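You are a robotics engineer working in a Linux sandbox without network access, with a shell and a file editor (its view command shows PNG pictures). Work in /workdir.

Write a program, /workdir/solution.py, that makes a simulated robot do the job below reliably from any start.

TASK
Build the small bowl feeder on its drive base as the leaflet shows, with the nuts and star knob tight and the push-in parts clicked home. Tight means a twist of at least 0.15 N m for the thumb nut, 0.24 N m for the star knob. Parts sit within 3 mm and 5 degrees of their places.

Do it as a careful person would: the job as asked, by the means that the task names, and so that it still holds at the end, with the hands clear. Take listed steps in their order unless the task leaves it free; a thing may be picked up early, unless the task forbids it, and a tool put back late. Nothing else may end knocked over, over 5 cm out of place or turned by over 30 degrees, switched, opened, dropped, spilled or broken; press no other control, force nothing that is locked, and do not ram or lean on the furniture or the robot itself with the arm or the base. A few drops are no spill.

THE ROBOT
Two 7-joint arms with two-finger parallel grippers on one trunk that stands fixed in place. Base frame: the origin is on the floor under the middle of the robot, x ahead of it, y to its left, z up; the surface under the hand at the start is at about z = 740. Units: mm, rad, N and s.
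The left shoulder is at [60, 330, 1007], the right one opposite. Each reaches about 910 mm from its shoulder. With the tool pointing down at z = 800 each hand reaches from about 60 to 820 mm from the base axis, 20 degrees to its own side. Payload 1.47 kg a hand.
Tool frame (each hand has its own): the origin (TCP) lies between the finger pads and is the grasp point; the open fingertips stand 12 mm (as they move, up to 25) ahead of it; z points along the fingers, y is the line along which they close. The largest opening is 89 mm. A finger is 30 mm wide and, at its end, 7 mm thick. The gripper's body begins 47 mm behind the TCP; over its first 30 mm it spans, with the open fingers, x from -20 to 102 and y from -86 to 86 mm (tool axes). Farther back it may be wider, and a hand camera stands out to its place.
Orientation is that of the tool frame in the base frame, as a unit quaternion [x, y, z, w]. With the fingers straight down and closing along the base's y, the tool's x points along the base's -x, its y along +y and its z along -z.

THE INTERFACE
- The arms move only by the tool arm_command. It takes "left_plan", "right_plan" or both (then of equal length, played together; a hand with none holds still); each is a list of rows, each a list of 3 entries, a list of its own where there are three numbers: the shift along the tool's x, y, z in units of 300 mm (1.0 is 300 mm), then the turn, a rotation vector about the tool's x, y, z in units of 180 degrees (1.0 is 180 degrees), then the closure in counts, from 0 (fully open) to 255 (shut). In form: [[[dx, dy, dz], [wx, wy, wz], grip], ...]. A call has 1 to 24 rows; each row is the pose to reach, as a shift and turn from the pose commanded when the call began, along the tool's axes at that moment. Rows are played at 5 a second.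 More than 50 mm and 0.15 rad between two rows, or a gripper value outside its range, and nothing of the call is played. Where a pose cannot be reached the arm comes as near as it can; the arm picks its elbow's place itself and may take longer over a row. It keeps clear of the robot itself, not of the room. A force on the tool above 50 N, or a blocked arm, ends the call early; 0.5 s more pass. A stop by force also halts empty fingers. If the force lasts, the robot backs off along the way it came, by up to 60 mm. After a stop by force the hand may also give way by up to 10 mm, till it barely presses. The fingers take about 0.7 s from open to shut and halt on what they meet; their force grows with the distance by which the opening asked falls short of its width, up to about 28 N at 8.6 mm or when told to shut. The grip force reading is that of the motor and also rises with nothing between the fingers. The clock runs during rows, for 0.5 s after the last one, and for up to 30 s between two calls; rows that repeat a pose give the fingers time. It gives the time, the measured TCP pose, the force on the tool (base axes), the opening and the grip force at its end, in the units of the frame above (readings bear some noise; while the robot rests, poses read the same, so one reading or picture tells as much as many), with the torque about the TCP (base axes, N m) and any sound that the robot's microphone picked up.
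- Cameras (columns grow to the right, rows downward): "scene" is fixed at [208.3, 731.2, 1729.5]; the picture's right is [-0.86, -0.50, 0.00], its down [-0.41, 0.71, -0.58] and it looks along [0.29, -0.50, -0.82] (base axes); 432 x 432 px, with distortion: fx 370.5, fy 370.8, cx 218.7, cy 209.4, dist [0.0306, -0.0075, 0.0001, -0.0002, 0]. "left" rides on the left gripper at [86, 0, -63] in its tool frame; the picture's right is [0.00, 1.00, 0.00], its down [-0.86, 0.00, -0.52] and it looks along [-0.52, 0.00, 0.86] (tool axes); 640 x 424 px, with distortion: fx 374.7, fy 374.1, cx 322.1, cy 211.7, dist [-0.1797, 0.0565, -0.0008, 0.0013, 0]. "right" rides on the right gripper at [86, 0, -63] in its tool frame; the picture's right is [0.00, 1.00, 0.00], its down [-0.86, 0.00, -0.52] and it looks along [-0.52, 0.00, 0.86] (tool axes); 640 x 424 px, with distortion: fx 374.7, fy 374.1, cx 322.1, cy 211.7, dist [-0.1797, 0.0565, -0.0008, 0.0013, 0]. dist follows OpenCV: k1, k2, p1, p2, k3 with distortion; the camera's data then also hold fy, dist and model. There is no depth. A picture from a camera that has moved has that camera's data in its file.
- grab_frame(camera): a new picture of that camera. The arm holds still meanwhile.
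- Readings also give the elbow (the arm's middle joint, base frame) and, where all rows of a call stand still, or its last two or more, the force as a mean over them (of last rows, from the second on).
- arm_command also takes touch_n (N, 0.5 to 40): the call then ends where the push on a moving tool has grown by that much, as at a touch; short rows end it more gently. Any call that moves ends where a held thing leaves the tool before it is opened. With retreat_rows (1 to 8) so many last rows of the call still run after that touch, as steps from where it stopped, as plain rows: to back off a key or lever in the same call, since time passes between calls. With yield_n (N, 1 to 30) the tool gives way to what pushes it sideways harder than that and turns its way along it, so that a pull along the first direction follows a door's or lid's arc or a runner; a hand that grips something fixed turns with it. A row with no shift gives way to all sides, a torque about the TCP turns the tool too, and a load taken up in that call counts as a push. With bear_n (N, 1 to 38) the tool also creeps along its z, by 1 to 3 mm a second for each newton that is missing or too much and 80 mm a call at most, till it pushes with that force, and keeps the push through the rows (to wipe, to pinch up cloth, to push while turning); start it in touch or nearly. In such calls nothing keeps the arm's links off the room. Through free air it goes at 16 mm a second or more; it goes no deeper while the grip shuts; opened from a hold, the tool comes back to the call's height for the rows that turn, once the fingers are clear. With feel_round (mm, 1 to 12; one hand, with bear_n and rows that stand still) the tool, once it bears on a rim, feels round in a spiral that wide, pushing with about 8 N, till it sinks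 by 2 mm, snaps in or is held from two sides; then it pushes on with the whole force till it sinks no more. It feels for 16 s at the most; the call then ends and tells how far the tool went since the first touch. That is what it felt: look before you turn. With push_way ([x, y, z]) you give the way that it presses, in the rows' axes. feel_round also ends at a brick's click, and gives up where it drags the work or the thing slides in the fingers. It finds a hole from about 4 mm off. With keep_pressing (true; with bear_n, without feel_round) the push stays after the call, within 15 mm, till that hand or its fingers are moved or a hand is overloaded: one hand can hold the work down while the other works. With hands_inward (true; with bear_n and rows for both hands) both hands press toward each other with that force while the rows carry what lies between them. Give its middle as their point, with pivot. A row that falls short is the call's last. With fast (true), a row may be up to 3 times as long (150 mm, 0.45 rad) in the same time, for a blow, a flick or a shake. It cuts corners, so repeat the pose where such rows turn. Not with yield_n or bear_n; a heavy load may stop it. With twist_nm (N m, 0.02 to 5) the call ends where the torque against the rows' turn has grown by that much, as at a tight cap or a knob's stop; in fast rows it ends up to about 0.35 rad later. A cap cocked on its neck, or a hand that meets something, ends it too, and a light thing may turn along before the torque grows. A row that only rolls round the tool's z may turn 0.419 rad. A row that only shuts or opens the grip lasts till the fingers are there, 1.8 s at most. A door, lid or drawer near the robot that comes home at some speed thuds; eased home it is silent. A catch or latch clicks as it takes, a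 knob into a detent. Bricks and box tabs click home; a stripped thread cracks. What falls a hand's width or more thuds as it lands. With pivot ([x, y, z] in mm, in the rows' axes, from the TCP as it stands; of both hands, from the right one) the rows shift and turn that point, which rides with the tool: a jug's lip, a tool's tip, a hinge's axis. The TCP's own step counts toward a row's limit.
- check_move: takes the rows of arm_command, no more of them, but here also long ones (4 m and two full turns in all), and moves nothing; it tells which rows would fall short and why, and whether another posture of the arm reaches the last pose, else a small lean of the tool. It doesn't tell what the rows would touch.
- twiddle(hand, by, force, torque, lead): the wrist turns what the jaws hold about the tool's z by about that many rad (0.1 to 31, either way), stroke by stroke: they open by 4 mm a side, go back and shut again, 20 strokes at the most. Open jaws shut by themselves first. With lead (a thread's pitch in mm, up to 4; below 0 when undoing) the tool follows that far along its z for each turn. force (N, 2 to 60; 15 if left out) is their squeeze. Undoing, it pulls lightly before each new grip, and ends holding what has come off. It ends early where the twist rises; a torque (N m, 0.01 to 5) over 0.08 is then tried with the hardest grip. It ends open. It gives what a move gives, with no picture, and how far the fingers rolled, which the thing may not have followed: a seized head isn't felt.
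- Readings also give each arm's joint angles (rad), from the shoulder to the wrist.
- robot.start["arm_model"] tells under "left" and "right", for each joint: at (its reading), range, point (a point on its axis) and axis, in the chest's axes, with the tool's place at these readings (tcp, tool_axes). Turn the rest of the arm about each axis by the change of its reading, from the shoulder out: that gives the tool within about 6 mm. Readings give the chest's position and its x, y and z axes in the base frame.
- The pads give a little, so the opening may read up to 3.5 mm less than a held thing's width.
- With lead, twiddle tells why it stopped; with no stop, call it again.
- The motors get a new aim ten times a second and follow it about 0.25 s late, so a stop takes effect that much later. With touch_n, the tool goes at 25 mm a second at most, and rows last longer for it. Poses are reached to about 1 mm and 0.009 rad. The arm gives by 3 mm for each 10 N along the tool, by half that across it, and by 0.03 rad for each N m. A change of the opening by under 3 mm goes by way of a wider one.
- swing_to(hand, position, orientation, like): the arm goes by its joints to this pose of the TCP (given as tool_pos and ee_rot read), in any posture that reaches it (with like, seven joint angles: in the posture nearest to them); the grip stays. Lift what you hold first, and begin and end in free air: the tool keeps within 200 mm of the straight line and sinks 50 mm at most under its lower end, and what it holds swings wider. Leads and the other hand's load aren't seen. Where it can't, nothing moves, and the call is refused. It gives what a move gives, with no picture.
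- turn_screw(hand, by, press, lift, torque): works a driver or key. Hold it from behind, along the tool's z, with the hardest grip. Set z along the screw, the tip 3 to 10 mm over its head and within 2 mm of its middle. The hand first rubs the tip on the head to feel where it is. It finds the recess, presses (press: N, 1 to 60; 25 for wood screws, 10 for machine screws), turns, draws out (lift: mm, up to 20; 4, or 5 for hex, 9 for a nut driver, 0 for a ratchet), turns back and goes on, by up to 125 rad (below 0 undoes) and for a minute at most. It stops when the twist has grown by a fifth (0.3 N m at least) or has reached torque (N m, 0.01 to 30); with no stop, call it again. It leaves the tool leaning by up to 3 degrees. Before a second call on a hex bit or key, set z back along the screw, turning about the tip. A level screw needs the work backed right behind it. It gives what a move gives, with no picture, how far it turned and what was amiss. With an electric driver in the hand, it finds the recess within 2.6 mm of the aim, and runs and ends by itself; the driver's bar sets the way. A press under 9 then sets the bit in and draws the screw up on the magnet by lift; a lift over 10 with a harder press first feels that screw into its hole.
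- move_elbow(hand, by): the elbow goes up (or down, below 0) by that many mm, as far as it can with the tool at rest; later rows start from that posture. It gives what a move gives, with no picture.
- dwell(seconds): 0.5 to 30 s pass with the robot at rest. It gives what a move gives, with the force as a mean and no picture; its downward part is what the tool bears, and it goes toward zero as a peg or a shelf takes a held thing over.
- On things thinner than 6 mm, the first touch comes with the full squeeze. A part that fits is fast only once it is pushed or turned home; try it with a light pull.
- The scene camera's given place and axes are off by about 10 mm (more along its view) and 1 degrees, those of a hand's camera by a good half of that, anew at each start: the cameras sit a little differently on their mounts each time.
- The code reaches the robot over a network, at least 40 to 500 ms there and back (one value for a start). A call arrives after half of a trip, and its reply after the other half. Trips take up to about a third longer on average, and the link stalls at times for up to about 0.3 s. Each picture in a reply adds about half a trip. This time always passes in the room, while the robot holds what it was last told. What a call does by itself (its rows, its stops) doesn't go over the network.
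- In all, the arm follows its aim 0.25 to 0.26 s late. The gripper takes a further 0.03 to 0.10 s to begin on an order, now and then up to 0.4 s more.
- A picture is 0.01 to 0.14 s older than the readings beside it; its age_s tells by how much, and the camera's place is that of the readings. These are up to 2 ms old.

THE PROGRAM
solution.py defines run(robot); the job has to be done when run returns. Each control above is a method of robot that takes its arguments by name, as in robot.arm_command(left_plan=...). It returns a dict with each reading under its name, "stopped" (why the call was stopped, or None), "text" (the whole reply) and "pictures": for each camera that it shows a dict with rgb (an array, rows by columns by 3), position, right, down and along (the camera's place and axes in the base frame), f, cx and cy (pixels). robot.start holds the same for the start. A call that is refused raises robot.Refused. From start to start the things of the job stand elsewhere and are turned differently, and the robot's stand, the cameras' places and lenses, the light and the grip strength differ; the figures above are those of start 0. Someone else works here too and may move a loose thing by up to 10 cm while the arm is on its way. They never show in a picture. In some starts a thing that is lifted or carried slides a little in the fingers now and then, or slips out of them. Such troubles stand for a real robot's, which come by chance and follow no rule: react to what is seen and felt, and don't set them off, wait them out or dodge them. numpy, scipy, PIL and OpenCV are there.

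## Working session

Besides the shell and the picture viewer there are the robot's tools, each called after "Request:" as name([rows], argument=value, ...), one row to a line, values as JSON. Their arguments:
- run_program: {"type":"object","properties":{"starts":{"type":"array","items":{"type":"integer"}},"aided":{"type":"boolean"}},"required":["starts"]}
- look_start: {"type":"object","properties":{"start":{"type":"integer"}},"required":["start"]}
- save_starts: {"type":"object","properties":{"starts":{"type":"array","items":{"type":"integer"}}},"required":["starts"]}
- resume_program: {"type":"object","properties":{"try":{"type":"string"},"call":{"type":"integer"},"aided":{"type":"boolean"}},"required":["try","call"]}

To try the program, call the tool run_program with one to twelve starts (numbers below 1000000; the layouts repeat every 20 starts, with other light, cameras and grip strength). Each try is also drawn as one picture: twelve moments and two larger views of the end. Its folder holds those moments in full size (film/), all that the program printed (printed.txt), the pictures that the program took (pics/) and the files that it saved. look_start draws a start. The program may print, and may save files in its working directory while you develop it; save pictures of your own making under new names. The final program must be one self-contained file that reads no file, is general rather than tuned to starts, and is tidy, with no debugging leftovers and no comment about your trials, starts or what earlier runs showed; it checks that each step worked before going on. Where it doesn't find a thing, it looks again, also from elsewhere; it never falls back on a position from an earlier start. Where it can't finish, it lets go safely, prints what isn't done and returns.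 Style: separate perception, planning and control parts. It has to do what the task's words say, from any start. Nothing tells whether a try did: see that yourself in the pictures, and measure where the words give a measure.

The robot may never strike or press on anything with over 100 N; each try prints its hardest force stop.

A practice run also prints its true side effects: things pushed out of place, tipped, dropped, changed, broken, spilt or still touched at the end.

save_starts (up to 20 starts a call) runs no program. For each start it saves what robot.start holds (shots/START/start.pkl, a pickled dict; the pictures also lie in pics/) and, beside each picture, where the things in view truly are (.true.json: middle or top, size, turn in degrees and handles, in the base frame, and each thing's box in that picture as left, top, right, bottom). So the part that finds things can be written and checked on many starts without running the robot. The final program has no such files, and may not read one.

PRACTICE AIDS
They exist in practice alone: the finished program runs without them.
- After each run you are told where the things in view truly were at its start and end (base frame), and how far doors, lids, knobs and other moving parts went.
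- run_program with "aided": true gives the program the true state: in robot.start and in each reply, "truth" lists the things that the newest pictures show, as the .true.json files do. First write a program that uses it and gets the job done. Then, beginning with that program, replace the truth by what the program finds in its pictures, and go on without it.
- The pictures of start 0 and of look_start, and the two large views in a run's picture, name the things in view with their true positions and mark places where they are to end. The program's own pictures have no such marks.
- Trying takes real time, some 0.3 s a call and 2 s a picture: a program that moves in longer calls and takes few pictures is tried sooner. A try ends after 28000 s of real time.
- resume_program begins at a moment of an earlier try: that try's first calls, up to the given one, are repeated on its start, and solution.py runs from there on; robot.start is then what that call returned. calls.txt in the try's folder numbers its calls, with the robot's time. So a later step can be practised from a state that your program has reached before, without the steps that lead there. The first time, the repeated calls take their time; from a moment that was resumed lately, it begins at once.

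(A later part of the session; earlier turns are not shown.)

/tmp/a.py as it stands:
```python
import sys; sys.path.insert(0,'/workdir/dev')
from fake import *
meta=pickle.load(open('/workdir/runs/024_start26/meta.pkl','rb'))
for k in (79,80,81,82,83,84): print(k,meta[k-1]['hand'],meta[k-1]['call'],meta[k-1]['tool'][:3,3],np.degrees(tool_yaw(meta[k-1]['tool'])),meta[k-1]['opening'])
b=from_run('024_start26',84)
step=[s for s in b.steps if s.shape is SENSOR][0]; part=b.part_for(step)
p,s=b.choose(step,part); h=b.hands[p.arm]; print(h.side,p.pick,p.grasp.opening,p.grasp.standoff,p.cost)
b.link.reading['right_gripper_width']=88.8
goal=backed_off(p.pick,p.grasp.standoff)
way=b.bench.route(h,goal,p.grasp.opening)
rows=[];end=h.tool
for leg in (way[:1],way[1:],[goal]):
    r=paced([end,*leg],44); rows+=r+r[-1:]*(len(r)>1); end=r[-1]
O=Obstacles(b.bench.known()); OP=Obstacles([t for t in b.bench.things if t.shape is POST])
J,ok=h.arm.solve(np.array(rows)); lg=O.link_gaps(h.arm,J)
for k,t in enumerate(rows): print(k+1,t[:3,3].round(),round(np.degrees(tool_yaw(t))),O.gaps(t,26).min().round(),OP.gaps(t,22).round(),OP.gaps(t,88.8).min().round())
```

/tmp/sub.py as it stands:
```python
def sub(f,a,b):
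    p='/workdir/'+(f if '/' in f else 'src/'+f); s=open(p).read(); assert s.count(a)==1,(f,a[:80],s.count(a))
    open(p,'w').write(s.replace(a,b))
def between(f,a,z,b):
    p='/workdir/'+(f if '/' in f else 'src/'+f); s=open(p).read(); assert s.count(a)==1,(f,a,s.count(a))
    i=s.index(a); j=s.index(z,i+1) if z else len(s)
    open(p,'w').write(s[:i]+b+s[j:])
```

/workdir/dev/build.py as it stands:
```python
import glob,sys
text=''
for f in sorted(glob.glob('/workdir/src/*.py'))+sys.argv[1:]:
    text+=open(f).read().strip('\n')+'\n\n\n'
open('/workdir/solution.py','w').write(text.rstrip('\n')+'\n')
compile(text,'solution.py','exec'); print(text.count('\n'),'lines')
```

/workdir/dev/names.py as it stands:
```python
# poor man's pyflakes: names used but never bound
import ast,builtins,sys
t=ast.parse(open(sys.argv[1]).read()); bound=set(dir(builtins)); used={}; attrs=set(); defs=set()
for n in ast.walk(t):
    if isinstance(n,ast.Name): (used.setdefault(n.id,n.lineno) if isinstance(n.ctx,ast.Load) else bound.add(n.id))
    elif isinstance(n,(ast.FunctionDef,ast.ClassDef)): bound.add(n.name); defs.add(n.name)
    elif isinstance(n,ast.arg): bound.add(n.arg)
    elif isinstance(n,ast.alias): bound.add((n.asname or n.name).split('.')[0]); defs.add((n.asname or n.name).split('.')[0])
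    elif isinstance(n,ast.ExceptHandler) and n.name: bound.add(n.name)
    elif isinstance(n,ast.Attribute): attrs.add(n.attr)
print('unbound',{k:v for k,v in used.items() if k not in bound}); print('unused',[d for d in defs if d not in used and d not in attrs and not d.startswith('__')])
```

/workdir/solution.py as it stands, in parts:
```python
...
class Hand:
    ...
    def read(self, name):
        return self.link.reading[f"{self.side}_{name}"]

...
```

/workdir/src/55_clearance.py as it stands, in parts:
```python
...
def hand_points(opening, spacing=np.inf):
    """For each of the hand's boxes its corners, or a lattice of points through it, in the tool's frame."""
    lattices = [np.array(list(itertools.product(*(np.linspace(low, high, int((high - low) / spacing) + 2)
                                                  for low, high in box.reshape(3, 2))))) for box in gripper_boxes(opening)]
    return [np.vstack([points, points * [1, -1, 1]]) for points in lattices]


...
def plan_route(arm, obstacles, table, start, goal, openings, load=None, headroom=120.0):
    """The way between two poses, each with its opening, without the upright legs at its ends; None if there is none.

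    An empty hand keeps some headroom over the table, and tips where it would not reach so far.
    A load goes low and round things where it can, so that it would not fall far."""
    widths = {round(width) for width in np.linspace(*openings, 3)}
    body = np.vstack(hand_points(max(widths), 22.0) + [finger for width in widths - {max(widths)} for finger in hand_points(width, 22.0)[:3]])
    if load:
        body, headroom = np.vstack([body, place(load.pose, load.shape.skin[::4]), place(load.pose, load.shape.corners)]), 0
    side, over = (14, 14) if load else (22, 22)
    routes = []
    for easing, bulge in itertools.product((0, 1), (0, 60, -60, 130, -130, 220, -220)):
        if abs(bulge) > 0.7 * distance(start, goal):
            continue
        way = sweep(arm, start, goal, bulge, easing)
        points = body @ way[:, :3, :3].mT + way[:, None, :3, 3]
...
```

```bash
cd /workdir && cat src/30_views.py; python dev/build.py; python dev/names.py solution.py; awk '{ if (length($0)>135) print FILENAME": "FNR": "length($0) }' solution.py; grep -n "open(\|pickle\|truth\|start [0-9]" solution.py
```

```text
# ======================================================================================
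# Perception
# ======================================================================================

MOUNT = np.array([[0, -0.8554, -0.518, 86.1], [1, 0, 0, 0], [0, -0.518, 0.8554, -62.8], [0, 0, 0, 1.0]])

# Hue (degrees), saturation and brightness (0 to 1), each from and to.
COLOURS = {
    "table": (154, 188, 0.145, 0.52, 0.08, 2),
    "yellow": (37, 70, 0.29, 2, 0.12, 2),
    "brass": (34, 75, 0.13, 2, 0.06, 2),
    "orange": (13, 36, 0.45, 2, 0.08, 2),
    "red": (-20, 13, 0.30, 2, 0.10, 2),
    "blue": (200, 236, 0.34, 2, 0.06, 2),
    "green": (112, 151, 0.27, 2, 0.06, 2),
    "cream": (25, 100, -1, 0.29, 0.36, 2),
    "wood": (27, 48, 0.17, 0.60, 0.14, 2),
    "dark": (-99, 399, -1, 0.30, -1, 0.42),
    "grey": (-99, 399, -1, 0.16, 0.18, 2),
    "metal": (-99, 399, -1, 0.25, -1, 2),
}
INKS = [*COLOURS, "hole", "any"]
TABLE_RGB = np.array([116.0, 150.0, 144.0])     # as a camera without a colour cast shows it


def classify(rgb):
    """How well each pixel fits each of the colours, from 0 to 1."""
    def band(values, low, high, softness):
        return np.clip(np.minimum(values - low, high - values) / softness + 0.5, 0, 1)

    hue, saturation, brightness = cv2.split(cv2.cvtColor(rgb / 255, cv2.COLOR_RGB2HSV))
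    hue, pale = np.where(hue > 300, hue - 360, hue), band(saturation, -1, 0.04, 0.04)
    fits = np.array([np.maximum(band(hue, h0, h1, 6), pale) * band(saturation, s0, s1, 0.06) * band(brightness, b0, b1, 0.08)
                     for h0, h1, s0, s1, b0, b1 in COLOURS.values()])
    fits[1:] *= 1 - fits[0]
    return fits


class Camera:
    """A hand's camera: how it really sits on its mount, how its data differ from the arm's readings, and its colour cast."""

    def __init__(self):
        self.offset, self.casts = np.eye(4), []
        self.differences, self.shift, self.turn = [], np.zeros(6), np.zeros(3)

    def balanced(self, rgb):
        """A picture without the cast, which is learnt from the table's colour in the first few pictures."""
        if len(self.casts) < 6:
            casts = np.log(rgb[::4, ::4].reshape(-1, 3).clip(1) / TABLE_RGB)
            tints, tint = casts - casts.mean(1, keepdims=True), np.zeros(3)
            for spread in (0.2, 0.15, 0.1, 0.07, 0.06):
                table = np.linalg.norm(tints - tint, axis=1) < spread
                tint = np.median(tints[table], 0) if table.any() else tint
            if table.mean() > 0.1:
                self.casts.append(np.median(casts[table], 0))
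        return np.float32(rgb / np.exp(np.median(self.casts or [0.0], 0))).clip(0, 255)

    def compare(self, given, tool):
        """Learns how its data differ from the readings: by a shift in the room, a shift on the hand and a turn."""
        expected = tool @ MOUNT
        self.differences.append((np.c_[np.eye(3), given[:3, :3]], expected[:3, 3] - given[:3, 3], rotation_vector(expected @ inverse(given))))
        slopes, shifts, turns = zip(*self.differences)
        self.shift = np.linalg.lstsq(np.vstack([*slopes, 0.15 * np.eye(6)]), np.r_[np.ravel(shifts), np.zeros(6)])[0]
        self.turn = np.mean(turns, 0)

    def unbiased(self, given):
        result = pose(turn=self.turn) @ given
        result[:3, 3] = given[:3, 3] + self.shift[:3] + given[:3, :3] @ self.shift[3:]
        return result


class View:
    """A picture from a hand's camera, taken with the tool at rest at a pose."""

    def __init__(self, picture, camera, tool, opening):
        axes = np.transpose([picture["right"], picture["down"], picture["along"]])
        self.camera, self.given = camera, pose(picture["position"], Rotation.from_matrix(axes).as_rotvec())
        camera.compare(self.given, tool)
        self.fingers = Thing(finger_shape(opening), tool)
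        self.focal = np.array([picture["f"], picture.get("fy", picture["f"])])
        self.centre = np.array([picture["cx"], picture["cy"]])
        self.distortion = picture.get("dist", [0.0] * 5)
        self.rgb = camera.balanced(cv2.GaussianBlur(np.asarray(picture["rgb"], np.float32), (0, 0), 0.6))
        self.size = np.array(self.rgb.shape[1::-1])

    @property
    def frame(self):
        return self.camera.unbiased(self.given) @ self.camera.offset

    @property
    def tool(self):
        return self.camera.unbiased(self.given) @ inverse(MOUNT)

    @property
    def eye(self):
        return self.frame[:3, 3]

    def project(self, points):
        local = place(inverse(self.frame), points)
        x, y = np.moveaxis(local[..., :2] / np.maximum(local[..., 2:], 1.0), -1, 0)
        k1, k2, p1, p2, k3 = self.distortion
        r2 = x * x + y * y
        scale = 1 + r2 * (k1 + r2 * (k2 + r2 * k3)) + 2 * (p1 * y + p2 * x)
        return np.stack([x * scale + p2 * r2, y * scale + p1 * r2], -1) * self.focal + self.centre

    def inside(self, pixels, margin=0.0):
        return ((pixels > margin) & (pixels < self.size - 1 - margin)).all(-1)


class Sketch:
    """A picture's colours, freed of distortion, beside a drawing of what is known to be in it."""
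    FOCAL, MIDDLE = 340.0, np.array([360, 232])
    STAND = 250.0           # how far the dark top of the robot's stand is free of the arms; it is level with the table
    RAYS = np.dstack([*np.meshgrid((np.arange(720) - 360) / FOCAL, (np.arange(464) - 232) / FOCAL), np.ones((464, 720))])

    def __init__(self, view, table, known):
        self.eye, self.into = view.eye, inverse(view.frame)
        rays = self.RAYS @ self.into[:3, :3]
        pixels = view.project(self.eye + 100 * rays).astype(np.float32)
        self.fits = np.uint8(255 * classify(cv2.remap(view.rgb, pixels, None, cv2.INTER_LINEAR)))
        self.depth = (self.eye[2] - TABLE_Z) / np.maximum(-rays[..., 2], 1e-3)
        ground = self.eye[:2] + rays[..., :2] * self.depth[..., None]
        on_table = ((ground > table[0] + 6) & (ground < table[1] - 6)).all(-1)
        on_stand = (ground[..., 0] < table[0, 0] + 6) & (np.abs(ground[..., :2]) < self.STAND).all(-1)
        bare, grey, dark = self.fits[[INKS.index(colour) for colour in ("table", "grey", "dark")]] / 255
        self.novelty = np.float32(on_table * (1 - bare) + on_stand * grey * (1 - dark))
        self.depth[~view.inside(pixels)] = 0
        self.depth[[0, -1]] = self.depth[:, [0, -1]] = 0
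        for thing in [view.fingers, *known]:
            self.draw(thing)

    def draw(self, thing):
        """Enters a thing's depth, and how far the picture's colours differ from its own."""
        corners, starts, normals, colours = thing.shape.faces
        frame = self.into @ thing.pose
        corners, normals = place(frame, corners), normals @ frame[:3, :3].T
        offsets = (normals * corners[starts[:-1]]).sum(1)
        pixels = (corners[:, :2] / corners[:, 2:].clip(5) * self.FOCAL + self.MIDDLE).clip(-9999, 9999)
        lows = np.minimum.reduceat(pixels, starts[:-1]).clip(0, 2 * self.MIDDLE).astype(int)
        highs = (np.maximum.reduceat(pixels, starts[:-1]) + 2).clip(0, 2 * self.MIDDLE).astype(int)
        for k in np.flatnonzero((offsets < -1) & (highs > lows).all(1)):
            window, ink = np.s_[lows[k, 1]:highs[k, 1], lows[k, 0]:highs[k, 0]], INKS.index(colours[k])
            outline = np.int32(16 * (pixels[starts[k]:starts[k + 1]] - lows[k]))
            depth = offsets[k] / np.minimum(self.RAYS[window] @ normals[k], -1e-3)
            front = (cv2.fillPoly(np.zeros(depth.shape, np.uint8), [outline], 1, shift=4) > 0) & (depth < self.depth[window] + 0.1)
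            self.depth[window][front] = depth[front]
            differs = 1 - self.fits[ink][window][front] / 255 if ink < len(COLOURS) else 0.4
            self.novelty[window][front] = differs * thing.shape.plain

    def cells(self, local):
        """The pixel of each point, given in the camera's frame, and whether nothing known hides it."""
        x, y, z = np.moveaxis(local, -1, 0)
        scale = self.FOCAL / z.clip(5)
        column, row = ((along * scale + (middle + 0.5)).clip(0, 2 * middle - 1).astype(np.int32)
                       for along, middle in zip((x, y), self.MIDDLE.tolist()))
        cells = row * self.depth.shape[1] + column
        return cells, (z > 20) & (z < self.depth.take(cells) + 3)

    def evidence(self, cells, inks, firmness):
        """Above 0 where a colour shows that nothing known explains, below 0 where it does not show."""
        fit = self.fits.take(inks * self.depth.size + cells) / np.float32(255)
        return fit * self.novelty.take(cells) - (1 - fit) * firmness
2272 lines
unbound {}
unused ['run']
solution.py: 506: 142
solution.py: 788: 140
solution.py: 847: 146
solution.py: 921: 136
solution.py: 1195: 136
solution.py: 1300: 142
solution.py: 1398: 142
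solution.py: 1477: 136
solution.py: 1901: 136
solution.py: 1923: 140
solution.py: 2084: 140
solution.py: 2213: 136
```

```bash
cd /workdir && python - <<'E'
exec(open('/workdir/dev/sub.py').read())
sub('55_clearance.py','''    widths = {round(width) for width in np.linspace(*openings, 3)}
    body = np.vstack(hand_points(max(widths), 22.0) + [finger for width in widths - {max(widths)} for finger in hand_points(width, 22.0)[:3]])
''','''    widths = sorted({round(width) for width in np.linspace(*openings, 3)})
    body = np.vstack(hand_points(widths[-1], 22.0) + [box for width in widths[:-1] for box in hand_points(width, 22.0)[:3]])
''')
E
python dev/build.py; python dev/names.py solution.py; OMP_NUM_THREADS=1 python /tmp/a.py | tail -9; cp solution.py dev/solution_run025.py
```

```text
2272 lines
unbound {}
unused ['run']
10 [ 627. -310.  971.] -157 23.0 [23. 23. 23. 23. 23. 23. 23. 23. 23. 23. 23.] 23.0
11 [ 666. -300.  971.] -160 23.0 [23. 23. 23. 23. 23. 23. 23. 23. 23. 23. 23.] 23.0
12 [ 706. -289.  959.] -162 23.0 [23. 23. 23. 23. 23. 23. 23. 23. 23. 23. 23.] 23.0
13 [ 732. -282.  925.] -164 23.0 [23. 23. 23. 23. 23. 23. 23. 23. 23. 23. 23.] 23.0
14 [ 740. -279.  914.] -165 23.0 [23. 23. 23. 23. 23. 23. 23. 23. 23. 23. 23.] 23.0
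15 [ 740. -279.  914.] -165 23.0 [23. 23. 23. 23. 23. 23. 23. 23. 23. 23. 23.] 23.0
16 [ 740. -279.  871.] -165 23.0 [23. 23. 23. 23. 23. 23. 23. 23. 23. 23. 23.] 23.0
17 [ 740. -279.  828.] -165 19.0 [23. 23. 23. 23. 23. 23. 23. 23. 19. 23. 23.] 19.0
18 [ 740. -279.  828.] -165 19.0 [23. 23. 23. 23. 23. 23. 23. 23. 19. 23. 23.] 19.0
```

Request:
run_program(starts=[61,62,65,66,69,71,72,73,74,75,77,80])

```text
start 61: the program ran to its end; ended at 1803 s after 708 calls; force stops 2, the hardest at 64 N; side effects: none; picture: runs/025_start61/film.png
truly, at the start (base frame, mm): magnet coil middle [529.0, 157.0, 768.0], turned -7.0 degrees; leaf spring pack middle [666.0, 134.0, 788.0], turned -88.0 degrees; leaf spring pack middle [436.0, -63.0, 788.0], turned -95.0 degrees; leaf spring pack middle [411.0, 118.0, 788.0], turned 61.0 degrees; armature plate middle [405.0, 349.0, 773.0], turned -73.0 degrees; feeder bowl middle [610.0, 300.0, 767.0], turned 76.0 degrees; centre cone middle [767.0, -299.0, 746.0], turned 44.0 degrees; feed rail middle [386.0, -188.0, 748.0], turned 55.0 degrees; square post middle [665.0, -420.0, 834.0], turned -90.0 degrees; level switch middle [804.0, -399.0, 762.0], turned -173.0 degrees; thumb nut middle [564.0, -216.0, 747.0], turned 134.0 degrees; thumb nut middle [548.0, -352.0, 747.0], turned 33.0 degrees; thumb nut middle [700.0, -137.0, 747.0], turned 154.0 degrees; star knob middle [491.0, -346.0, 755.0], turned 162.0 degrees; rail pillar middle [665.0, -300.0, 833.0], turned -90.0 degrees; rail pillar middle [665.0, -360.0, 833.0], turned -90.0 degrees
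truly, at the end (base frame, mm): 
speed knob: fitted
fuse: fitted
relay: fitted
magnet coil: the magnet coil slipped out of the fingers; trying again
magnet coil: the fingers shut to 41 mm, which does not fit the magnet coil; trying again
magnet coil: fitted
spring pack: fitted
spring pack: fitted
spring pack: the spring pack did not find its seat; setting it down
spring pack: fitted
armature plate: fitted
thumb nut: fitted
thumb nut: fitted
thumb nut: fitted
feeder bowl: the feeder bowl slipped out of the fingers; trying again
feeder bowl: the feeder bowl met nothing in its seat; setting it down
feeder bowl: the feeder bowl slipped out of the fingers; trying again
feeder bowl: the right arm did not get through: stopped in row 9 (right hand): the force on the tool passed its limit at 55 N (the readings are from after the stop); the commanded pose is now the measured one; trying again
Stopping: the spring pack is nowhere to be seen.
Not fitted: magnet coil, spring pack, spring pack, spring pack, armature plate, thumb nut, thumb nut, thumb nut, feeder bowl, centre cone, star knob, rail pillar, rail pillar, feed rail, rail sensor, square post, level switch.

start 62: the program ran to its end; ended at 1723 s after 626 calls; force stops 0; side effects: none; picture: runs/025_start62/film.png
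truly, at the start (base frame, mm): magnet coil middle [558.0, 214.0, 768.0], turned -38.0 degrees; leaf spring pack middle [263.0, 256.0, 788.0], turned -117.0 degrees; leaf spring pack middle [290.0, 69.0, 788.0], turned -165.0 degrees; leaf spring pack middle [371.0, 221.0, 788.0], turned -162.0 degrees; armature plate middle [307.0, 391.0, 773.0], turned -114.0 degrees; feeder bowl middle [524.0, 364.0, 767.0], turned 109.0 degrees; centre cone middle [283.0, -411.0, 746.0], turned -11.0 degrees; feed rail middle [437.0, -358.0, 748.0], turned 47.0 degrees; square post middle [565.0, -370.0, 834.0], turned -90.0 degrees; level switch middle [444.0, -230.0, 762.0], turned -63.0 degrees; thumb nut middle [313.0, -123.0, 747.0], turned 92.0 degrees; thumb nut middle [311.0, -194.0, 747.0], turned -133.0 degrees; thumb nut middle [698.0, -143.0, 747.0], turned -176.0 degrees; star knob middle [301.0, -494.0, 755.0], turned 55.0 degrees; rail pillar middle [565.0, -250.0, 833.0], turned -90.0 degrees; rail pillar middle [565.0, -310.0, 833.0], turned -90.0 degrees
truly, at the end (base frame, mm): magnet coil middle [480.0, 55.0, 808.0], turned -54.0 degrees; leaf spring pack middle [454.0, 10.0, 828.0], turned 149.0 degrees; leaf spring pack middle [455.0, 100.0, 828.0], turned 29.0 degrees; leaf spring pack middle [532.0, 55.0, 828.0], turned -90.0 degrees; armature plate middle [478.0, 44.0, 889.0], turned 151.0 degrees; feeder bowl middle [478.0, 55.0, 915.0], turned -90.0 degrees; centre cone middle [480.0, 55.0, 904.0], turned 44.0 degrees; feed rail middle [396.0, -65.0, 925.0], turned -90.0 degrees; square post middle [515.0, -50.0, 842.0], turned -90.0 degrees; level switch middle [514.0, -24.0, 932.0], turned -90.0 degrees; thumb nut middle [448.0, 14.0, 871.0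], turned -130.0 degrees; star knob middle [480.0, 55.0, 924.0], turned 122.0 degrees; rail pillar middle [389.0, -30.0, 841.0], turned -64.0 degrees; rail pillar middle [389.0, -100.0, 841.0], turned -64.0 degrees; rail sensor middle [387.0, -65.0, 940.0], turned 90.0 degrees; plug-in relay middle [538.0, -115.0, 804.0], turned -90.0 degrees
speed knob: the speed knob is not where it was; trying again
speed knob: fitted
fuse: fitted
relay: fitted
magnet coil: fitted
spring pack: fitted
spring pack: fitted
spring pack: fitted
armature plate: fitted
thumb nut: fitted
thumb nut: fitted
thumb nut: fitted
feeder bowl: fitted
centre cone: fitted
star knob: fitted
rail pillar: fitted
rail pillar: fitted
feed rail: fitted
rail sensor: fitted
square post: fitted
level switch: fitted
The feeder is built.

start 65: the program ran to its end; ended at 1824 s after 637 calls; force stops 0; side effects: none; picture: runs/025_start65/film.png
truly, at the start (base frame, mm): magnet coil middle [459.0, 240.0, 768.0], turned 173.0 degrees; leaf spring pack middle [633.0, 165.0, 788.0], turned -168.0 degrees; leaf spring pack middle [249.0, 302.0, 788.0], turned 57.0 degrees; leaf spring pack middle [298.0, 194.0, 788.0], turned 5.0 degrees; armature plate middle [351.0, 516.0, 773.0], turned 5.0 degrees; feeder bowl middle [544.0, 447.0, 767.0], turned -117.0 degrees; centre cone middle [285.0, -56.0, 746.0], turned -147.0 degrees; feed rail middle [776.0, -137.0, 748.0], turned 85.0 degrees; square post middle [565.0, -320.0, 834.0], turned -90.0 degrees; level switch middle [338.0, -287.0, 762.0], turned -86.0 degrees; thumb nut middle [480.0, -222.0, 747.0], turned -96.0 degrees; thumb nut middle [400.0, -442.0, 747.0], turned 11.0 degrees; thumb nut middle [265.0, -239.0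, 747.0], turned 133.0 degrees; star knob middle [311.0, -456.0, 755.0], turned 46.0 degrees; rail pillar middle [565.0, -200.0, 833.0], turned -90.0 degrees; rail pillar middle [565.0, -260.0, 833.0], turned -90.0 degrees
truly, at the end (base frame, mm): magnet coil middle [480.0, 105.0, 808.0], turned 167.0 degrees; leaf spring pack middle [532.0, 105.0, 828.0], turned -91.0 degrees; leaf spring pack middle [453.0, 61.0, 828.0], turned 150.0 degrees; leaf spring pack middle [455.0, 150.0, 828.0], turned 29.0 degrees; armature plate middle [490.0, 108.0, 889.0], turned -90.0 degrees; feeder bowl middle [477.0, 105.0, 915.0], turned -89.0 degrees; centre cone middle [480.0, 104.0, 904.0], turned -155.0 degrees; feed rail middle [396.0, -15.0, 925.0], turned -90.0 degrees; square post middle [515.0, 0.0, 842.0], turned -90.0 degrees; level switch middle [515.0, 27.0, 932.0], turned -89.0 degrees; thumb nut middle [460.0, 154.0, 871.0], turned 118.0 degrees; star knob middle [480.0, 105.0, 924.0], turned 61.0 degrees; rail pillar middle [389.0, 20.0, 841.0], turned -56.0 degrees; rail pillar middle [389.0, -50.0, 841.0], turned -56.0 degrees; rail sensor middle [388.0, -15.0, 941.0], turned -90.0 degrees; plug-in relay middle [538.0, -65.0, 804.0], turned -90.0 degrees
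speed knob: fitted
fuse: fitted
relay: fitted
magnet coil: fitted
spring pack: fitted
spring pack: fitted
spring pack: fitted
armature plate: fitted
thumb nut: fitted
thumb nut: fitted
thumb nut: fitted
feeder bowl: fitted
centre cone: fitted
star knob: fitted
rail pillar: fitted
rail pillar: fitted
feed rail: fitted
rail sensor: fitted
square post: fitted
level switch: fitted
The feeder is built.

start 66: the program ran to its end; ended at 1795 s after 642 calls; force stops 0; side effects: none; picture: runs/025_start66/film.png
truly, at the start (base frame, mm): magnet coil middle [716.0, 223.0, 768.0], turned -166.0 degrees; leaf spring pack middle [503.0, 380.0, 788.0], turned 52.0 degrees; leaf spring pack middle [413.0, 205.0, 788.0], turned 150.0 degrees; leaf spring pack middle [721.0, 138.0, 788.0], turned -172.0 degrees; armature plate middle [446.0, 494.0, 773.0], turned 162.0 degrees; feeder bowl middle [669.0, 426.0, 767.0], turned -1.0 degrees; centre cone middle [586.0, -188.0, 746.0], turned 67.0 degrees; feed rail middle [452.0, -193.0, 748.0], turned -112.0 degrees; square post middle [665.0, -320.0, 834.0], turned -90.0 degrees; level switch middle [748.0, -179.0, 762.0], turned -50.0 degrees; thumb nut middle [373.0, -148.0, 747.0], turned -31.0 degrees; thumb nut middle [423.0, 17.0, 747.0], turned -146.0 degrees; thumb nut middle [503.0, -468.0, 747.0], turned 66.0 degrees; star knob middle [620.0, -370.0, 755.0], turned 15.0 degrees; rail pillar middle [665.0, -200.0, 833.0], turned -90.0 degrees; rail pillar middle [665.0, -260.0, 833.0], turned -90.0 degrees
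truly, at the end (base frame, mm): magnet coil middle [580.0, 106.0, 808.0], turned 177.0 degrees; leaf spring pack middle [554.0, 60.0, 828.0], turned 149.0 degrees; leaf spring pack middle [554.0, 151.0, 828.0], turned 29.0 degrees; leaf spring pack middle [632.0, 105.0, 828.0], turned -91.0 degrees; armature plate middle [578.0, 94.0, 889.0], turned 151.0 degrees; feeder bowl middle [578.0, 105.0, 915.0], turned -88.0 degrees; centre cone middle [580.0, 105.0, 904.0], turned 86.0 degrees; feed rail middle [496.0, -14.0, 925.0], turned -90.0 degrees; square post middle [615.0, 0.0, 842.0], turned -92.0 degrees; level switch middle [617.0, 27.0, 932.0], turned -95.0 degrees; thumb nut middle [560.0, 154.0, 871.0], turned -14.0 degrees; star knob middle [580.0, 105.0, 924.0], turned 64.0 degrees; rail pillar middle [489.0, 20.0, 841.0], turned -62.0 degrees; rail pillar middle [489.0, -50.0, 841.0], turned -62.0 degrees; rail sensor middle [487.0, -14.0, 940.0], turned 90.0 degrees; plug-in relay middle [638.0, -65.0, 804.0], turned 90.0 degrees
speed knob: fitted
fuse: fitted
relay: fitted
magnet coil: fitted
spring pack: fitted
spring pack: fitted
spring pack: fitted
armature plate: fitted
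thumb nut: fitted
thumb nut: fitted
thumb nut: fitted
feeder bowl: fitted
centre cone: fitted
star knob: fitted
rail pillar: fitted
rail pillar: fitted
feed rail: fitted
rail sensor: fitted
square post: fitted
level switch: fitted
The feeder is built.

start 69: the program ran to its end; ended at 1758 s after 651 calls; force stops 0; side effects: none; picture: runs/025_start69/film.png
truly, at the start (base frame, mm): magnet coil middle [524.0, 149.0, 768.0], turned -31.0 degrees; leaf spring pack middle [349.0, 149.0, 788.0], turned 173.0 degrees; leaf spring pack middle [324.0, 3.0, 788.0], turned 80.0 degrees; leaf spring pack middle [427.0, 88.0, 788.0], turned 170.0 degrees; armature plate middle [338.0, 328.0, 773.0], turned 60.0 degrees; feeder bowl middle [551.0, 370.0, 767.0], turned 173.0 degrees; centre cone middle [627.0, -271.0, 746.0], turned -122.0 degrees; feed rail middle [382.0, -488.0, 748.0], turned 162.0 degrees; square post middle [565.0, -470.0, 834.0], turned -90.0 degrees; level switch middle [414.0, -306.0, 762.0], turned -57.0 degrees; thumb nut middle [697.0, -377.0, 747.0], turned -2.0 degrees; thumb nut middle [328.0, -571.0, 747.0], turned 148.0 degrees; thumb nut middle [600.0, -392.0, 747.0], turned 77.0 degrees; star knob middle [283.0, -270.0, 755.0], turned 62.0 degrees; rail pillar middle [565.0, -350.0, 833.0], turned -90.0 degrees; rail pillar middle [565.0, -410.0, 833.0], turned -90.0 degrees
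truly, at the end (base frame, mm): magnet coil middle [481.0, -45.0, 808.0], turned -52.0 degrees; leaf spring pack middle [454.0, -90.0, 828.0], turned 149.0 degrees; leaf spring pack middle [455.0, 0.0, 828.0], turned 30.0 degrees; leaf spring pack middle [532.0, -45.0, 828.0], turned -90.0 degrees; armature plate middle [472.0, -39.0, 889.0], turned 31.0 degrees; feeder bowl middle [478.0, -45.0, 915.0], turned -89.0 degrees; feed rail middle [396.0, -164.0, 925.0], turned -90.0 degrees; square post middle [515.0, -150.0, 842.0], turned -90.0 degrees; level switch middle [515.0, -124.0, 932.0], turned -90.0 degrees; thumb nut middle [448.0, -86.0, 871.0], turned -157.0 degrees; star knob middle [480.0, -45.0, 924.0], turned 62.0 degrees; rail pillar middle [389.0, -130.0, 841.0], turned -58.0 degrees; rail pillar middle [389.0, -200.0, 841.0], turned -58.0 degrees; rail sensor middle [387.0, -164.0, 940.0], turned 90.0 degrees; plug-in relay middle [538.0, -215.0, 805.0], turned 90.0 degrees; fuse carrier middle [493.0, -214.0, 799.0], turned -90.0 degrees
speed knob: fitted
fuse: fitted
relay: fitted
magnet coil: fitted
spring pack: fitted
spring pack: fitted
spring pack: fitted
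armature plate: fitted
thumb nut: fitted
thumb nut: fitted
thumb nut: fitted
feeder bowl: fitted
centre cone: fitted
star knob: fitted
rail pillar: fitted
rail pillar: fitted
feed rail: fitted
rail sensor: fitted
square post: fitted
level switch: fitted
The feeder is built.

start 71: the program ran to its end; ended at 1602 s after 617 calls; force stops 0; side effects: none; picture: runs/025_start71/film.png
truly, at the start (base frame, mm): magnet coil middle [634.0, 238.0, 768.0], turned 32.0 degrees; leaf spring pack middle [380.0, 233.0, 788.0], turned 3.0 degrees; leaf spring pack middle [265.0, 115.0, 788.0], turned -153.0 degrees; leaf spring pack middle [563.0, 229.0, 788.0], turned -106.0 degrees; armature plate middle [318.0, 399.0, 773.0], turned -43.0 degrees; feeder bowl middle [531.0, 443.0, 767.0], turned 137.0 degrees; centre cone middle [687.0, -291.0, 746.0], turned -116.0 degrees; feed rail middle [473.0, -450.0, 748.0], turned -85.0 degrees; square post middle [565.0, -320.0, 834.0], turned -90.0 degrees; level switch middle [652.0, 1.0, 762.0], turned 32.0 degrees; thumb nut middle [446.0, -116.0, 747.0], turned 101.0 degrees; thumb nut middle [349.0, -278.0, 747.0], turned 130.0 degrees; thumb nut middle [647.0, -428.0, 747.0], turned 124.0 degrees; star knob middle [459.0, -306.0, 755.0], turned -101.0 degrees; rail pillar middle [565.0, -200.0, 833.0], turned -90.0 degrees; rail pillar middle [565.0, -260.0, 833.0], turned -90.0 degrees
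truly, at the end (base frame, mm): magnet coil middle [480.0, 105.0, 808.0], turned 15.0 degrees; leaf spring pack middle [455.0, 150.0, 828.0], turned 29.0 degrees; leaf spring pack middle [454.0, 60.0, 828.0], turned 149.0 degrees; leaf spring pack middle [532.0, 105.0, 828.0], turned -90.0 degrees; armature plate middle [490.0, 109.0, 889.0], turned -89.0 degrees; feeder bowl middle [478.0, 106.0, 915.0], turned -89.0 degrees; centre cone middle [481.0, 106.0, 904.0], turned -74.0 degrees; feed rail middle [396.0, -14.0, 925.0], turned -90.0 degrees; square post middle [515.0, 0.0, 842.0], turned -90.0 degrees; level switch middle [515.0, 27.0, 932.0], turned -90.0 degrees; thumb nut middle [460.0, 154.0, 871.0], turned 153.0 degrees; star knob middle [480.0, 106.0, 924.0], turned -59.0 degrees; rail pillar middle [389.0, 20.0, 841.0], turned -61.0 degrees; rail pillar middle [389.0, -50.0, 841.0], turned -61.0 degrees; rail sensor middle [387.0, -14.0, 940.0], turned 90.0 degrees; plug-in relay middle [538.0, -65.0, 804.0], turned -90.0 degrees
speed knob: fitted
fuse: fitted
relay: fitted
magnet coil: fitted
spring pack: fitted
spring pack: fitted
spring pack: fitted
armature plate: fitted
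thumb nut: fitted
thumb nut: fitted
thumb nut: fitted
feeder bowl: fitted
centre cone: fitted
star knob: fitted
rail pillar: fitted
rail pillar: fitted
feed rail: fitted
rail sensor: fitted
square post: fitted
level switch: fitted
The feeder is built.

start 72: the program ran to its end; ended at 1595 s after 614 calls; force stops 0; side effects: none; picture: runs/025_start72/film.png
truly, at the start (base frame, mm): magnet coil middle [598.0, 145.0, 768.0], turned 94.0 degrees; leaf spring pack middle [536.0, 81.0, 788.0], turned 84.0 degrees; leaf spring pack middle [485.0, 135.0, 788.0], turned -118.0 degrees; leaf spring pack middle [295.0, 28.0, 788.0], turned 28.0 degrees; armature plate middle [304.0, 253.0, 773.0], turned -24.0 degrees; feeder bowl middle [535.0, 303.0, 767.0], turned -40.0 degrees; centre cone middle [509.0, -555.0, 746.0], turned -133.0 degrees; feed rail middle [480.0, -386.0, 748.0], turned -88.0 degrees; square post middle [565.0, -470.0, 834.0], turned -90.0 degrees; level switch middle [663.0, -460.0, 762.0], turned -81.0 degrees; thumb nut middle [329.0, -181.0, 747.0], turned 132.0 degrees; thumb nut middle [612.0, -176.0, 747.0], turned -138.0 degrees; thumb nut middle [370.0, -403.0, 747.0], turned 80.0 degrees; star knob middle [388.0, -456.0, 755.0], turned -157.0 degrees; rail pillar middle [565.0, -350.0, 833.0], turned -90.0 degrees; rail pillar middle [565.0, -410.0, 833.0], turned -90.0 degrees
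truly, at the end (base frame, mm): leaf spring pack middle [455.0, 0.0, 828.0], turned 29.0 degrees; leaf spring pack middle [453.0, -89.0, 828.0], turned 149.0 degrees; armature plate middle [490.0, -41.0, 889.0], turned -90.0 degrees; feeder bowl middle [478.0, -45.0, 915.0], turned -90.0 degrees; centre cone middle [481.0, -45.0, 904.0], turned -75.0 degrees; feed rail middle [396.0, -164.0, 925.0], turned -90.0 degrees; square post middle [515.0, -150.0, 842.0], turned -90.0 degrees; level switch middle [515.0, -123.0, 932.0], turned -90.0 degrees; star knob middle [480.0, -45.0, 924.0], turned -119.0 degrees; rail pillar middle [389.0, -130.0, 841.0], turned -50.0 degrees; rail pillar middle [389.0, -200.0, 841.0], turned -65.0 degrees; rail sensor middle [389.0, -164.0, 941.0], turned -90.0 degrees; plug-in relay middle [538.0, -215.0, 804.0], turned 90.0 degrees; fuse carrier middle [494.0, -215.0, 799.0], turned 150.0 degrees; speed knob middle [448.0, -215.0, 795.0], turned 126.0 degrees
speed knob: fitted
fuse: fitted
relay: fitted
magnet coil: fitted
spring pack: fitted
spring pack: fitted
spring pack: fitted
armature plate: fitted
thumb nut: fitted
thumb nut: fitted
thumb nut: fitted
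feeder bowl: fitted
centre cone: fitted
star knob: fitted
rail pillar: fitted
rail pillar: fitted
feed rail: fitted
rail sensor: fitted
square post: fitted
level switch: fitted
The feeder is built.

start 73: the program ran to its end; ended at 1725 s after 645 calls; force stops 0; side effects: none; picture: runs/025_start73/film.png
truly, at the start (base frame, mm): magnet coil middle [723.0, 166.0, 768.0], turned 116.0 degrees; leaf spring pack middle [709.0, 83.0, 788.0], turned 108.0 degrees; leaf spring pack middle [351.0, 72.0, 788.0], turned -97.0 degrees; leaf spring pack middle [418.0, -64.0, 788.0], turned -82.0 degrees; armature plate middle [372.0, 206.0, 773.0], turned 62.0 degrees; feeder bowl middle [620.0, 439.0, 767.0], turned -35.0 degrees; centre cone middle [384.0, -374.0, 746.0], turned 13.0 degrees; feed rail middle [577.0, -322.0, 748.0], turned 95.0 degrees; square post middle [665.0, -370.0, 834.0], turned -90.0 degrees; level switch middle [743.0, -156.0, 762.0], turned -142.0 degrees; thumb nut middle [502.0, -207.0, 747.0], turned 93.0 degrees; thumb nut middle [768.0, -247.0, 747.0], turned -147.0 degrees; thumb nut middle [518.0, -515.0, 747.0], turned -108.0 degrees; star knob middle [388.0, -303.0, 755.0], turned 57.0 degrees; rail pillar middle [665.0, -250.0, 833.0], turned -90.0 degrees; rail pillar middle [665.0, -310.0, 833.0], turned -90.0 degrees
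truly, at the end (base frame, mm): magnet coil middle [580.0, 55.0, 808.0], turned 103.0 degrees; leaf spring pack middle [632.0, 55.0, 828.0], turned -91.0 degrees; leaf spring pack middle [554.0, 101.0, 828.0], turned 29.0 degrees; leaf spring pack middle [554.0, 10.0, 828.0], turned 150.0 degrees; armature plate middle [573.0, 62.0, 889.0], turned 31.0 degrees; feeder bowl middle [578.0, 55.0, 915.0], turned -89.0 degrees; centre cone middle [581.0, 55.0, 904.0], turned 64.0 degrees; feed rail middle [496.0, -65.0, 925.0], turned -90.0 degrees; level switch middle [615.0, -24.0, 932.0], turned -90.0 degrees; star knob middle [581.0, 55.0, 924.0], turned 58.0 degrees; rail pillar middle [489.0, -30.0, 841.0], turned -59.0 degrees; rail pillar middle [489.0, -100.0, 841.0], turned -60.0 degrees; rail sensor middle [487.0, -65.0, 940.0], turned 90.0 degrees; plug-in relay middle [638.0, -115.0, 804.0], turned 90.0 degrees; fuse carrier middle [594.0, -115.0, 799.0], turned -137.0 degrees; speed knob middle [548.0, -115.0, 795.0], turned 8.0 degrees
speed knob: fitted
fuse: fitted
relay: fitted
magnet coil: fitted
spring pack: fitted
spring pack: fitted
spring pack: fitted
armature plate: fitted
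thumb nut: fitted
thumb nut: fitted
thumb nut: fitted
feeder bowl: fitted
centre cone: fitted
star knob: fitted
rail pillar: fitted
rail pillar: fitted
feed rail: fitted
rail sensor: the rail sensor slipped out of the fingers; trying again
rail sensor: the rail sensor lies the other way round; trying again
rail sensor: fitted
square post: fitted
level switch: fitted
The feeder is built.

start 74: the program ran to its end; ended at 1835 s after 658 calls; force stops 0; side effects: none; picture: runs/025_start74/film.png
truly, at the start (base frame, mm): magnet coil middle [657.0, 136.0, 768.0], turned 162.0 degrees; leaf spring pack middle [323.0, 111.0, 788.0], turned -94.0 degrees; leaf spring pack middle [492.0, 153.0, 788.0], turned 176.0 degrees; leaf spring pack middle [679.0, -24.0, 788.0], turned -82.0 degrees; armature plate middle [361.0, 274.0, 773.0], turned -68.0 degrees; feeder bowl middle [551.0, 359.0, 767.0], turned 105.0 degrees; centre cone middle [519.0, -368.0, 746.0], turned -146.0 degrees; feed rail middle [474.0, -488.0, 748.0], turned -94.0 degrees; square post middle [615.0, -470.0, 834.0], turned -90.0 degrees; level switch middle [761.0, -521.0, 762.0], turned 67.0 degrees; thumb nut middle [388.0, -276.0, 747.0], turned 95.0 degrees; thumb nut middle [376.0, -160.0, 747.0], turned 165.0 degrees; thumb nut middle [416.0, -527.0, 747.0], turned 63.0 degrees; star knob middle [308.0, -373.0, 755.0], turned -47.0 degrees; rail pillar middle [615.0, -350.0, 833.0], turned -90.0 degrees; rail pillar middle [615.0, -410.0, 833.0], turned -90.0 degrees
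truly, at the end (base frame, mm): leaf spring pack middle [504.0, -90.0, 828.0], turned 150.0 degrees; leaf spring pack middle [582.0, -45.0, 828.0], turned -90.0 degrees; armature plate middle [540.0, -41.0, 889.0], turned -89.0 degrees; feeder bowl middle [528.0, -45.0, 915.0], turned -89.0 degrees; centre cone middle [531.0, -45.0, 904.0], turned -109.0 degrees; level switch middle [566.0, -123.0, 932.0], turned -92.0 degrees; star knob middle [530.0, -45.0, 924.0], turned -116.0 degrees; rail pillar middle [439.0, -130.0, 841.0], turned -57.0 degrees; rail pillar middle [439.0, -200.0, 841.0], turned -56.0 degrees; plug-in relay middle [588.0, -215.0, 804.0], turned 90.0 degrees; fuse carrier middle [544.0, -215.0, 799.0], turned 31.0 degrees; speed knob middle [498.0, -215.0, 795.0], turned -149.0 degrees
speed knob: fitted
fuse: fitted
relay: fitted
magnet coil: fitted
spring pack: fitted
spring pack: fitted
spring pack: fitted
armature plate: fitted
thumb nut: fitted
thumb nut: fitted
thumb nut: fitted
feeder bowl: fitted
centre cone: fitted
star knob: fitted
rail pillar: fitted
rail pillar: fitted
feed rail: fitted
rail sensor: fitted
square post: fitted
level switch: fitted
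The feeder is built.

start 75: the program ran to its end; ended at 1733 s after 640 calls; force stops 0; side effects: none; picture: runs/025_start75/film.png
truly, at the start (base frame, mm): magnet coil middle [686.0, 188.0, 768.0], turned -66.0 degrees; leaf spring pack middle [384.0, 242.0, 788.0], turned 82.0 degrees; leaf spring pack middle [639.0, 339.0, 788.0], turned -38.0 degrees; leaf spring pack middle [343.0, 182.0, 788.0], turned 98.0 degrees; armature plate middle [386.0, 359.0, 773.0], turned -173.0 degrees; feeder bowl middle [575.0, 556.0, 767.0], turned -147.0 degrees; centre cone middle [334.0, -23.0, 746.0], turned -176.0 degrees; feed rail middle [809.0, -123.0, 748.0], turned -76.0 degrees; square post middle [615.0, -270.0, 834.0], turned -90.0 degrees; level switch middle [411.0, -241.0, 762.0], turned 151.0 degrees; thumb nut middle [531.0, -121.0, 747.0], turned 146.0 degrees; thumb nut middle [391.0, -91.0, 747.0], turned -101.0 degrees; thumb nut middle [343.0, -155.0, 747.0], turned 111.0 degrees; star knob middle [327.0, -384.0, 755.0], turned 27.0 degrees; rail pillar middle [615.0, -150.0, 833.0], turned -90.0 degrees; rail pillar middle [615.0, -210.0, 833.0], turned -90.0 degrees
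truly, at the end (base frame, mm): leaf spring pack middle [505.0, 200.0, 828.0], turned 29.0 degrees; feeder bowl middle [528.0, 155.0, 915.0], turned -89.0 degrees; centre cone middle [531.0, 155.0, 904.0], turned -139.0 degrees; feed rail middle [446.0, 36.0, 925.0], turned -90.0 degrees; square post middle [565.0, 50.0, 842.0], turned -90.0 degrees; level switch middle [565.0, 76.0, 932.0], turned -90.0 degrees; star knob middle [530.0, 155.0, 924.0], turned 64.0 degrees; rail pillar middle [439.0, 70.0, 841.0], turned -58.0 degrees; rail pillar middle [439.0, 0.0, 841.0], turned -58.0 degrees; rail sensor middle [437.0, 36.0, 940.0], turned -90.0 degrees; plug-in relay middle [588.0, -15.0, 804.0], turned 90.0 degrees; fuse carrier middle [543.0, -16.0, 799.0], turned -108.0 degrees
speed knob: fitted
fuse: fitted
relay: fitted
magnet coil: fitted
spring pack: fitted
spring pack: fitted
spring pack: fitted
armature plate: fitted
thumb nut: fitted
thumb nut: fitted
thumb nut: fitted
feeder bowl: fitted
centre cone: fitted
star knob: fitted
rail pillar: fitted
rail pillar: fitted
feed rail: fitted
rail sensor: fitted
square post: fitted
level switch: fitted
The feeder is built.

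start 77: the program ran to its end; ended at 1921 s after 648 calls; force stops 0; side effects: none; picture: runs/025_start77/film.png
truly, at the start (base frame, mm): magnet coil middle [433.0, 22.0, 768.0], turned -118.0 degrees; leaf spring pack middle [582.0, 164.0, 788.0], turned -172.0 degrees; leaf spring pack middle [479.0, -57.0, 788.0], turned 66.0 degrees; leaf spring pack middle [676.0, 258.0, 788.0], turned -140.0 degrees; armature plate middle [444.0, 241.0, 773.0], turned 4.0 degrees; feeder bowl middle [643.0, 407.0, 767.0], turned -106.0 degrees; centre cone middle [440.0, -383.0, 746.0], turned 8.0 degrees; feed rail middle [519.0, -503.0, 748.0], turned 1.0 degrees; square post middle [715.0, -420.0, 834.0], turned -90.0 degrees; level switch middle [634.0, -271.0, 762.0], turned -34.0 degrees; thumb nut middle [455.0, -280.0, 747.0], turned 136.0 degrees; thumb nut middle [516.0, -297.0, 747.0], turned 15.0 degrees; thumb nut middle [542.0, -415.0, 747.0], turned 60.0 degrees; star knob middle [423.0, -131.0, 755.0], turned -10.0 degrees; rail pillar middle [715.0, -300.0, 833.0], turned -90.0 degrees; rail pillar middle [715.0, -360.0, 833.0], turned -90.0 degrees
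truly, at the end (base frame, mm): leaf spring pack middle [604.0, 50.0, 828.0], turned 29.0 degrees; leaf spring pack middle [604.0, -40.0, 828.0], turned 149.0 degrees; feeder bowl middle [628.0, 5.0, 915.0], turned -89.0 degrees; centre cone middle [630.0, 5.0, 904.0], turned 53.0 degrees; feed rail middle [546.0, -115.0, 925.0], turned -90.0 degrees; square post middle [665.0, -100.0, 842.0], turned -90.0 degrees; level switch middle [665.0, -73.0, 932.0], turned -90.0 degrees; star knob middle [630.0, 5.0, 924.0], turned -1.0 degrees; rail pillar middle [539.0, -80.0, 841.0], turned -69.0 degrees; rail pillar middle [539.0, -150.0, 841.0], turned -69.0 degrees; rail sensor middle [537.0, -115.0, 940.0], turned 90.0 degrees; plug-in relay middle [688.0, -165.0, 804.0], turned 90.0 degrees; fuse carrier middle [644.0, -165.0, 799.0], turned 150.0 degrees; speed knob middle [598.0, -165.0, 795.0], turned 45.0 degrees
speed knob: fitted
fuse: fitted
relay: fitted
magnet coil: fitted
spring pack: fitted
spring pack: fitted
spring pack: fitted
armature plate: fitted
thumb nut: fitted
thumb nut: fitted
thumb nut: fitted
feeder bowl: fitted
centre cone: fitted
star knob: fitted
rail pillar: fitted
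rail pillar: fitted
feed rail: fitted
rail sensor: fitted
square post: fitted
level switch: fitted
The feeder is built.

start 80: the program ran to its end; ended at 1727 s after 673 calls; force stops 0; side effects: none; picture: runs/025_start80/film.png
truly, at the start (base frame, mm): magnet coil middle [709.0, 15.0, 768.0], turned -93.0 degrees; leaf spring pack middle [354.0, -2.0, 788.0], turned 6.0 degrees; leaf spring pack middle [633.0, 300.0, 788.0], turned 56.0 degrees; leaf spring pack middle [340.0, 341.0, 788.0], turned -75.0 degrees; armature plate middle [313.0, 169.0, 773.0], turned 36.0 degrees; feeder bowl middle [526.0, 537.0, 767.0], turned 133.0 degrees; centre cone middle [488.0, -96.0, 746.0], turned 180.0 degrees; feed rail middle [573.0, -373.0, 748.0], turned -173.0 degrees; square post middle [615.0, -270.0, 834.0], turned -90.0 degrees; level switch middle [351.0, -368.0, 762.0], turned 97.0 degrees; thumb nut middle [664.0, 102.0, 747.0], turned -98.0 degrees; thumb nut middle [453.0, -406.0, 747.0], turned -87.0 degrees; thumb nut middle [549.0, -109.0, 747.0], turned 70.0 degrees; star knob middle [773.0, -124.0, 755.0], turned 33.0 degrees; rail pillar middle [615.0, -150.0, 833.0], turned -90.0 degrees; rail pillar middle [615.0, -210.0, 833.0], turned -90.0 degrees
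truly, at the end (base frame, mm): magnet coil middle [531.0, 155.0, 808.0], turned -81.0 degrees; leaf spring pack middle [503.0, 110.0, 828.0], turned 149.0 degrees; leaf spring pack middle [582.0, 155.0, 828.0], turned -91.0 degrees; leaf spring pack middle [504.0, 200.0, 828.0], turned 29.0 degrees; armature plate middle [522.0, 162.0, 889.0], turned 29.0 degrees; feeder bowl middle [527.0, 156.0, 915.0], turned -91.0 degrees; centre cone middle [530.0, 155.0, 904.0], turned -160.0 degrees; feed rail middle [446.0, 36.0, 925.0], turned -90.0 degrees; square post middle [565.0, 50.0, 842.0], turned -90.0 degrees; level switch middle [565.0, 77.0, 931.0], turned -90.0 degrees; thumb nut middle [582.0, 148.0, 871.0], turned -124.0 degrees; thumb nut middle [498.0, 114.0, 871.0], turned -52.0 degrees; star knob middle [530.0, 156.0, 924.0], turned 51.0 degrees; rail pillar middle [438.0, 70.0, 841.0], turned -57.0 degrees; rail pillar middle [439.0, 0.0, 841.0], turned -58.0 degrees; rail sensor middle [437.0, 36.0, 940.0], turned 90.0 degrees
speed knob: fitted
fuse: fitted
relay: fitted
magnet coil: fitted
spring pack: it has shifted in the fingers; setting it down
spring pack: fitted
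spring pack: fitted
spring pack: fitted
armature plate: fitted
thumb nut: fitted
thumb nut: fitted
thumb nut: the thumb nut slipped out of the fingers; trying again
thumb nut: fitted
feeder bowl: fitted
centre cone: fitted
star knob: fitted
rail pillar: fitted
rail pillar: fitted
feed rail: fitted
rail sensor: fitted
square post: fitted
level switch: fitted
The feeder is built.
```

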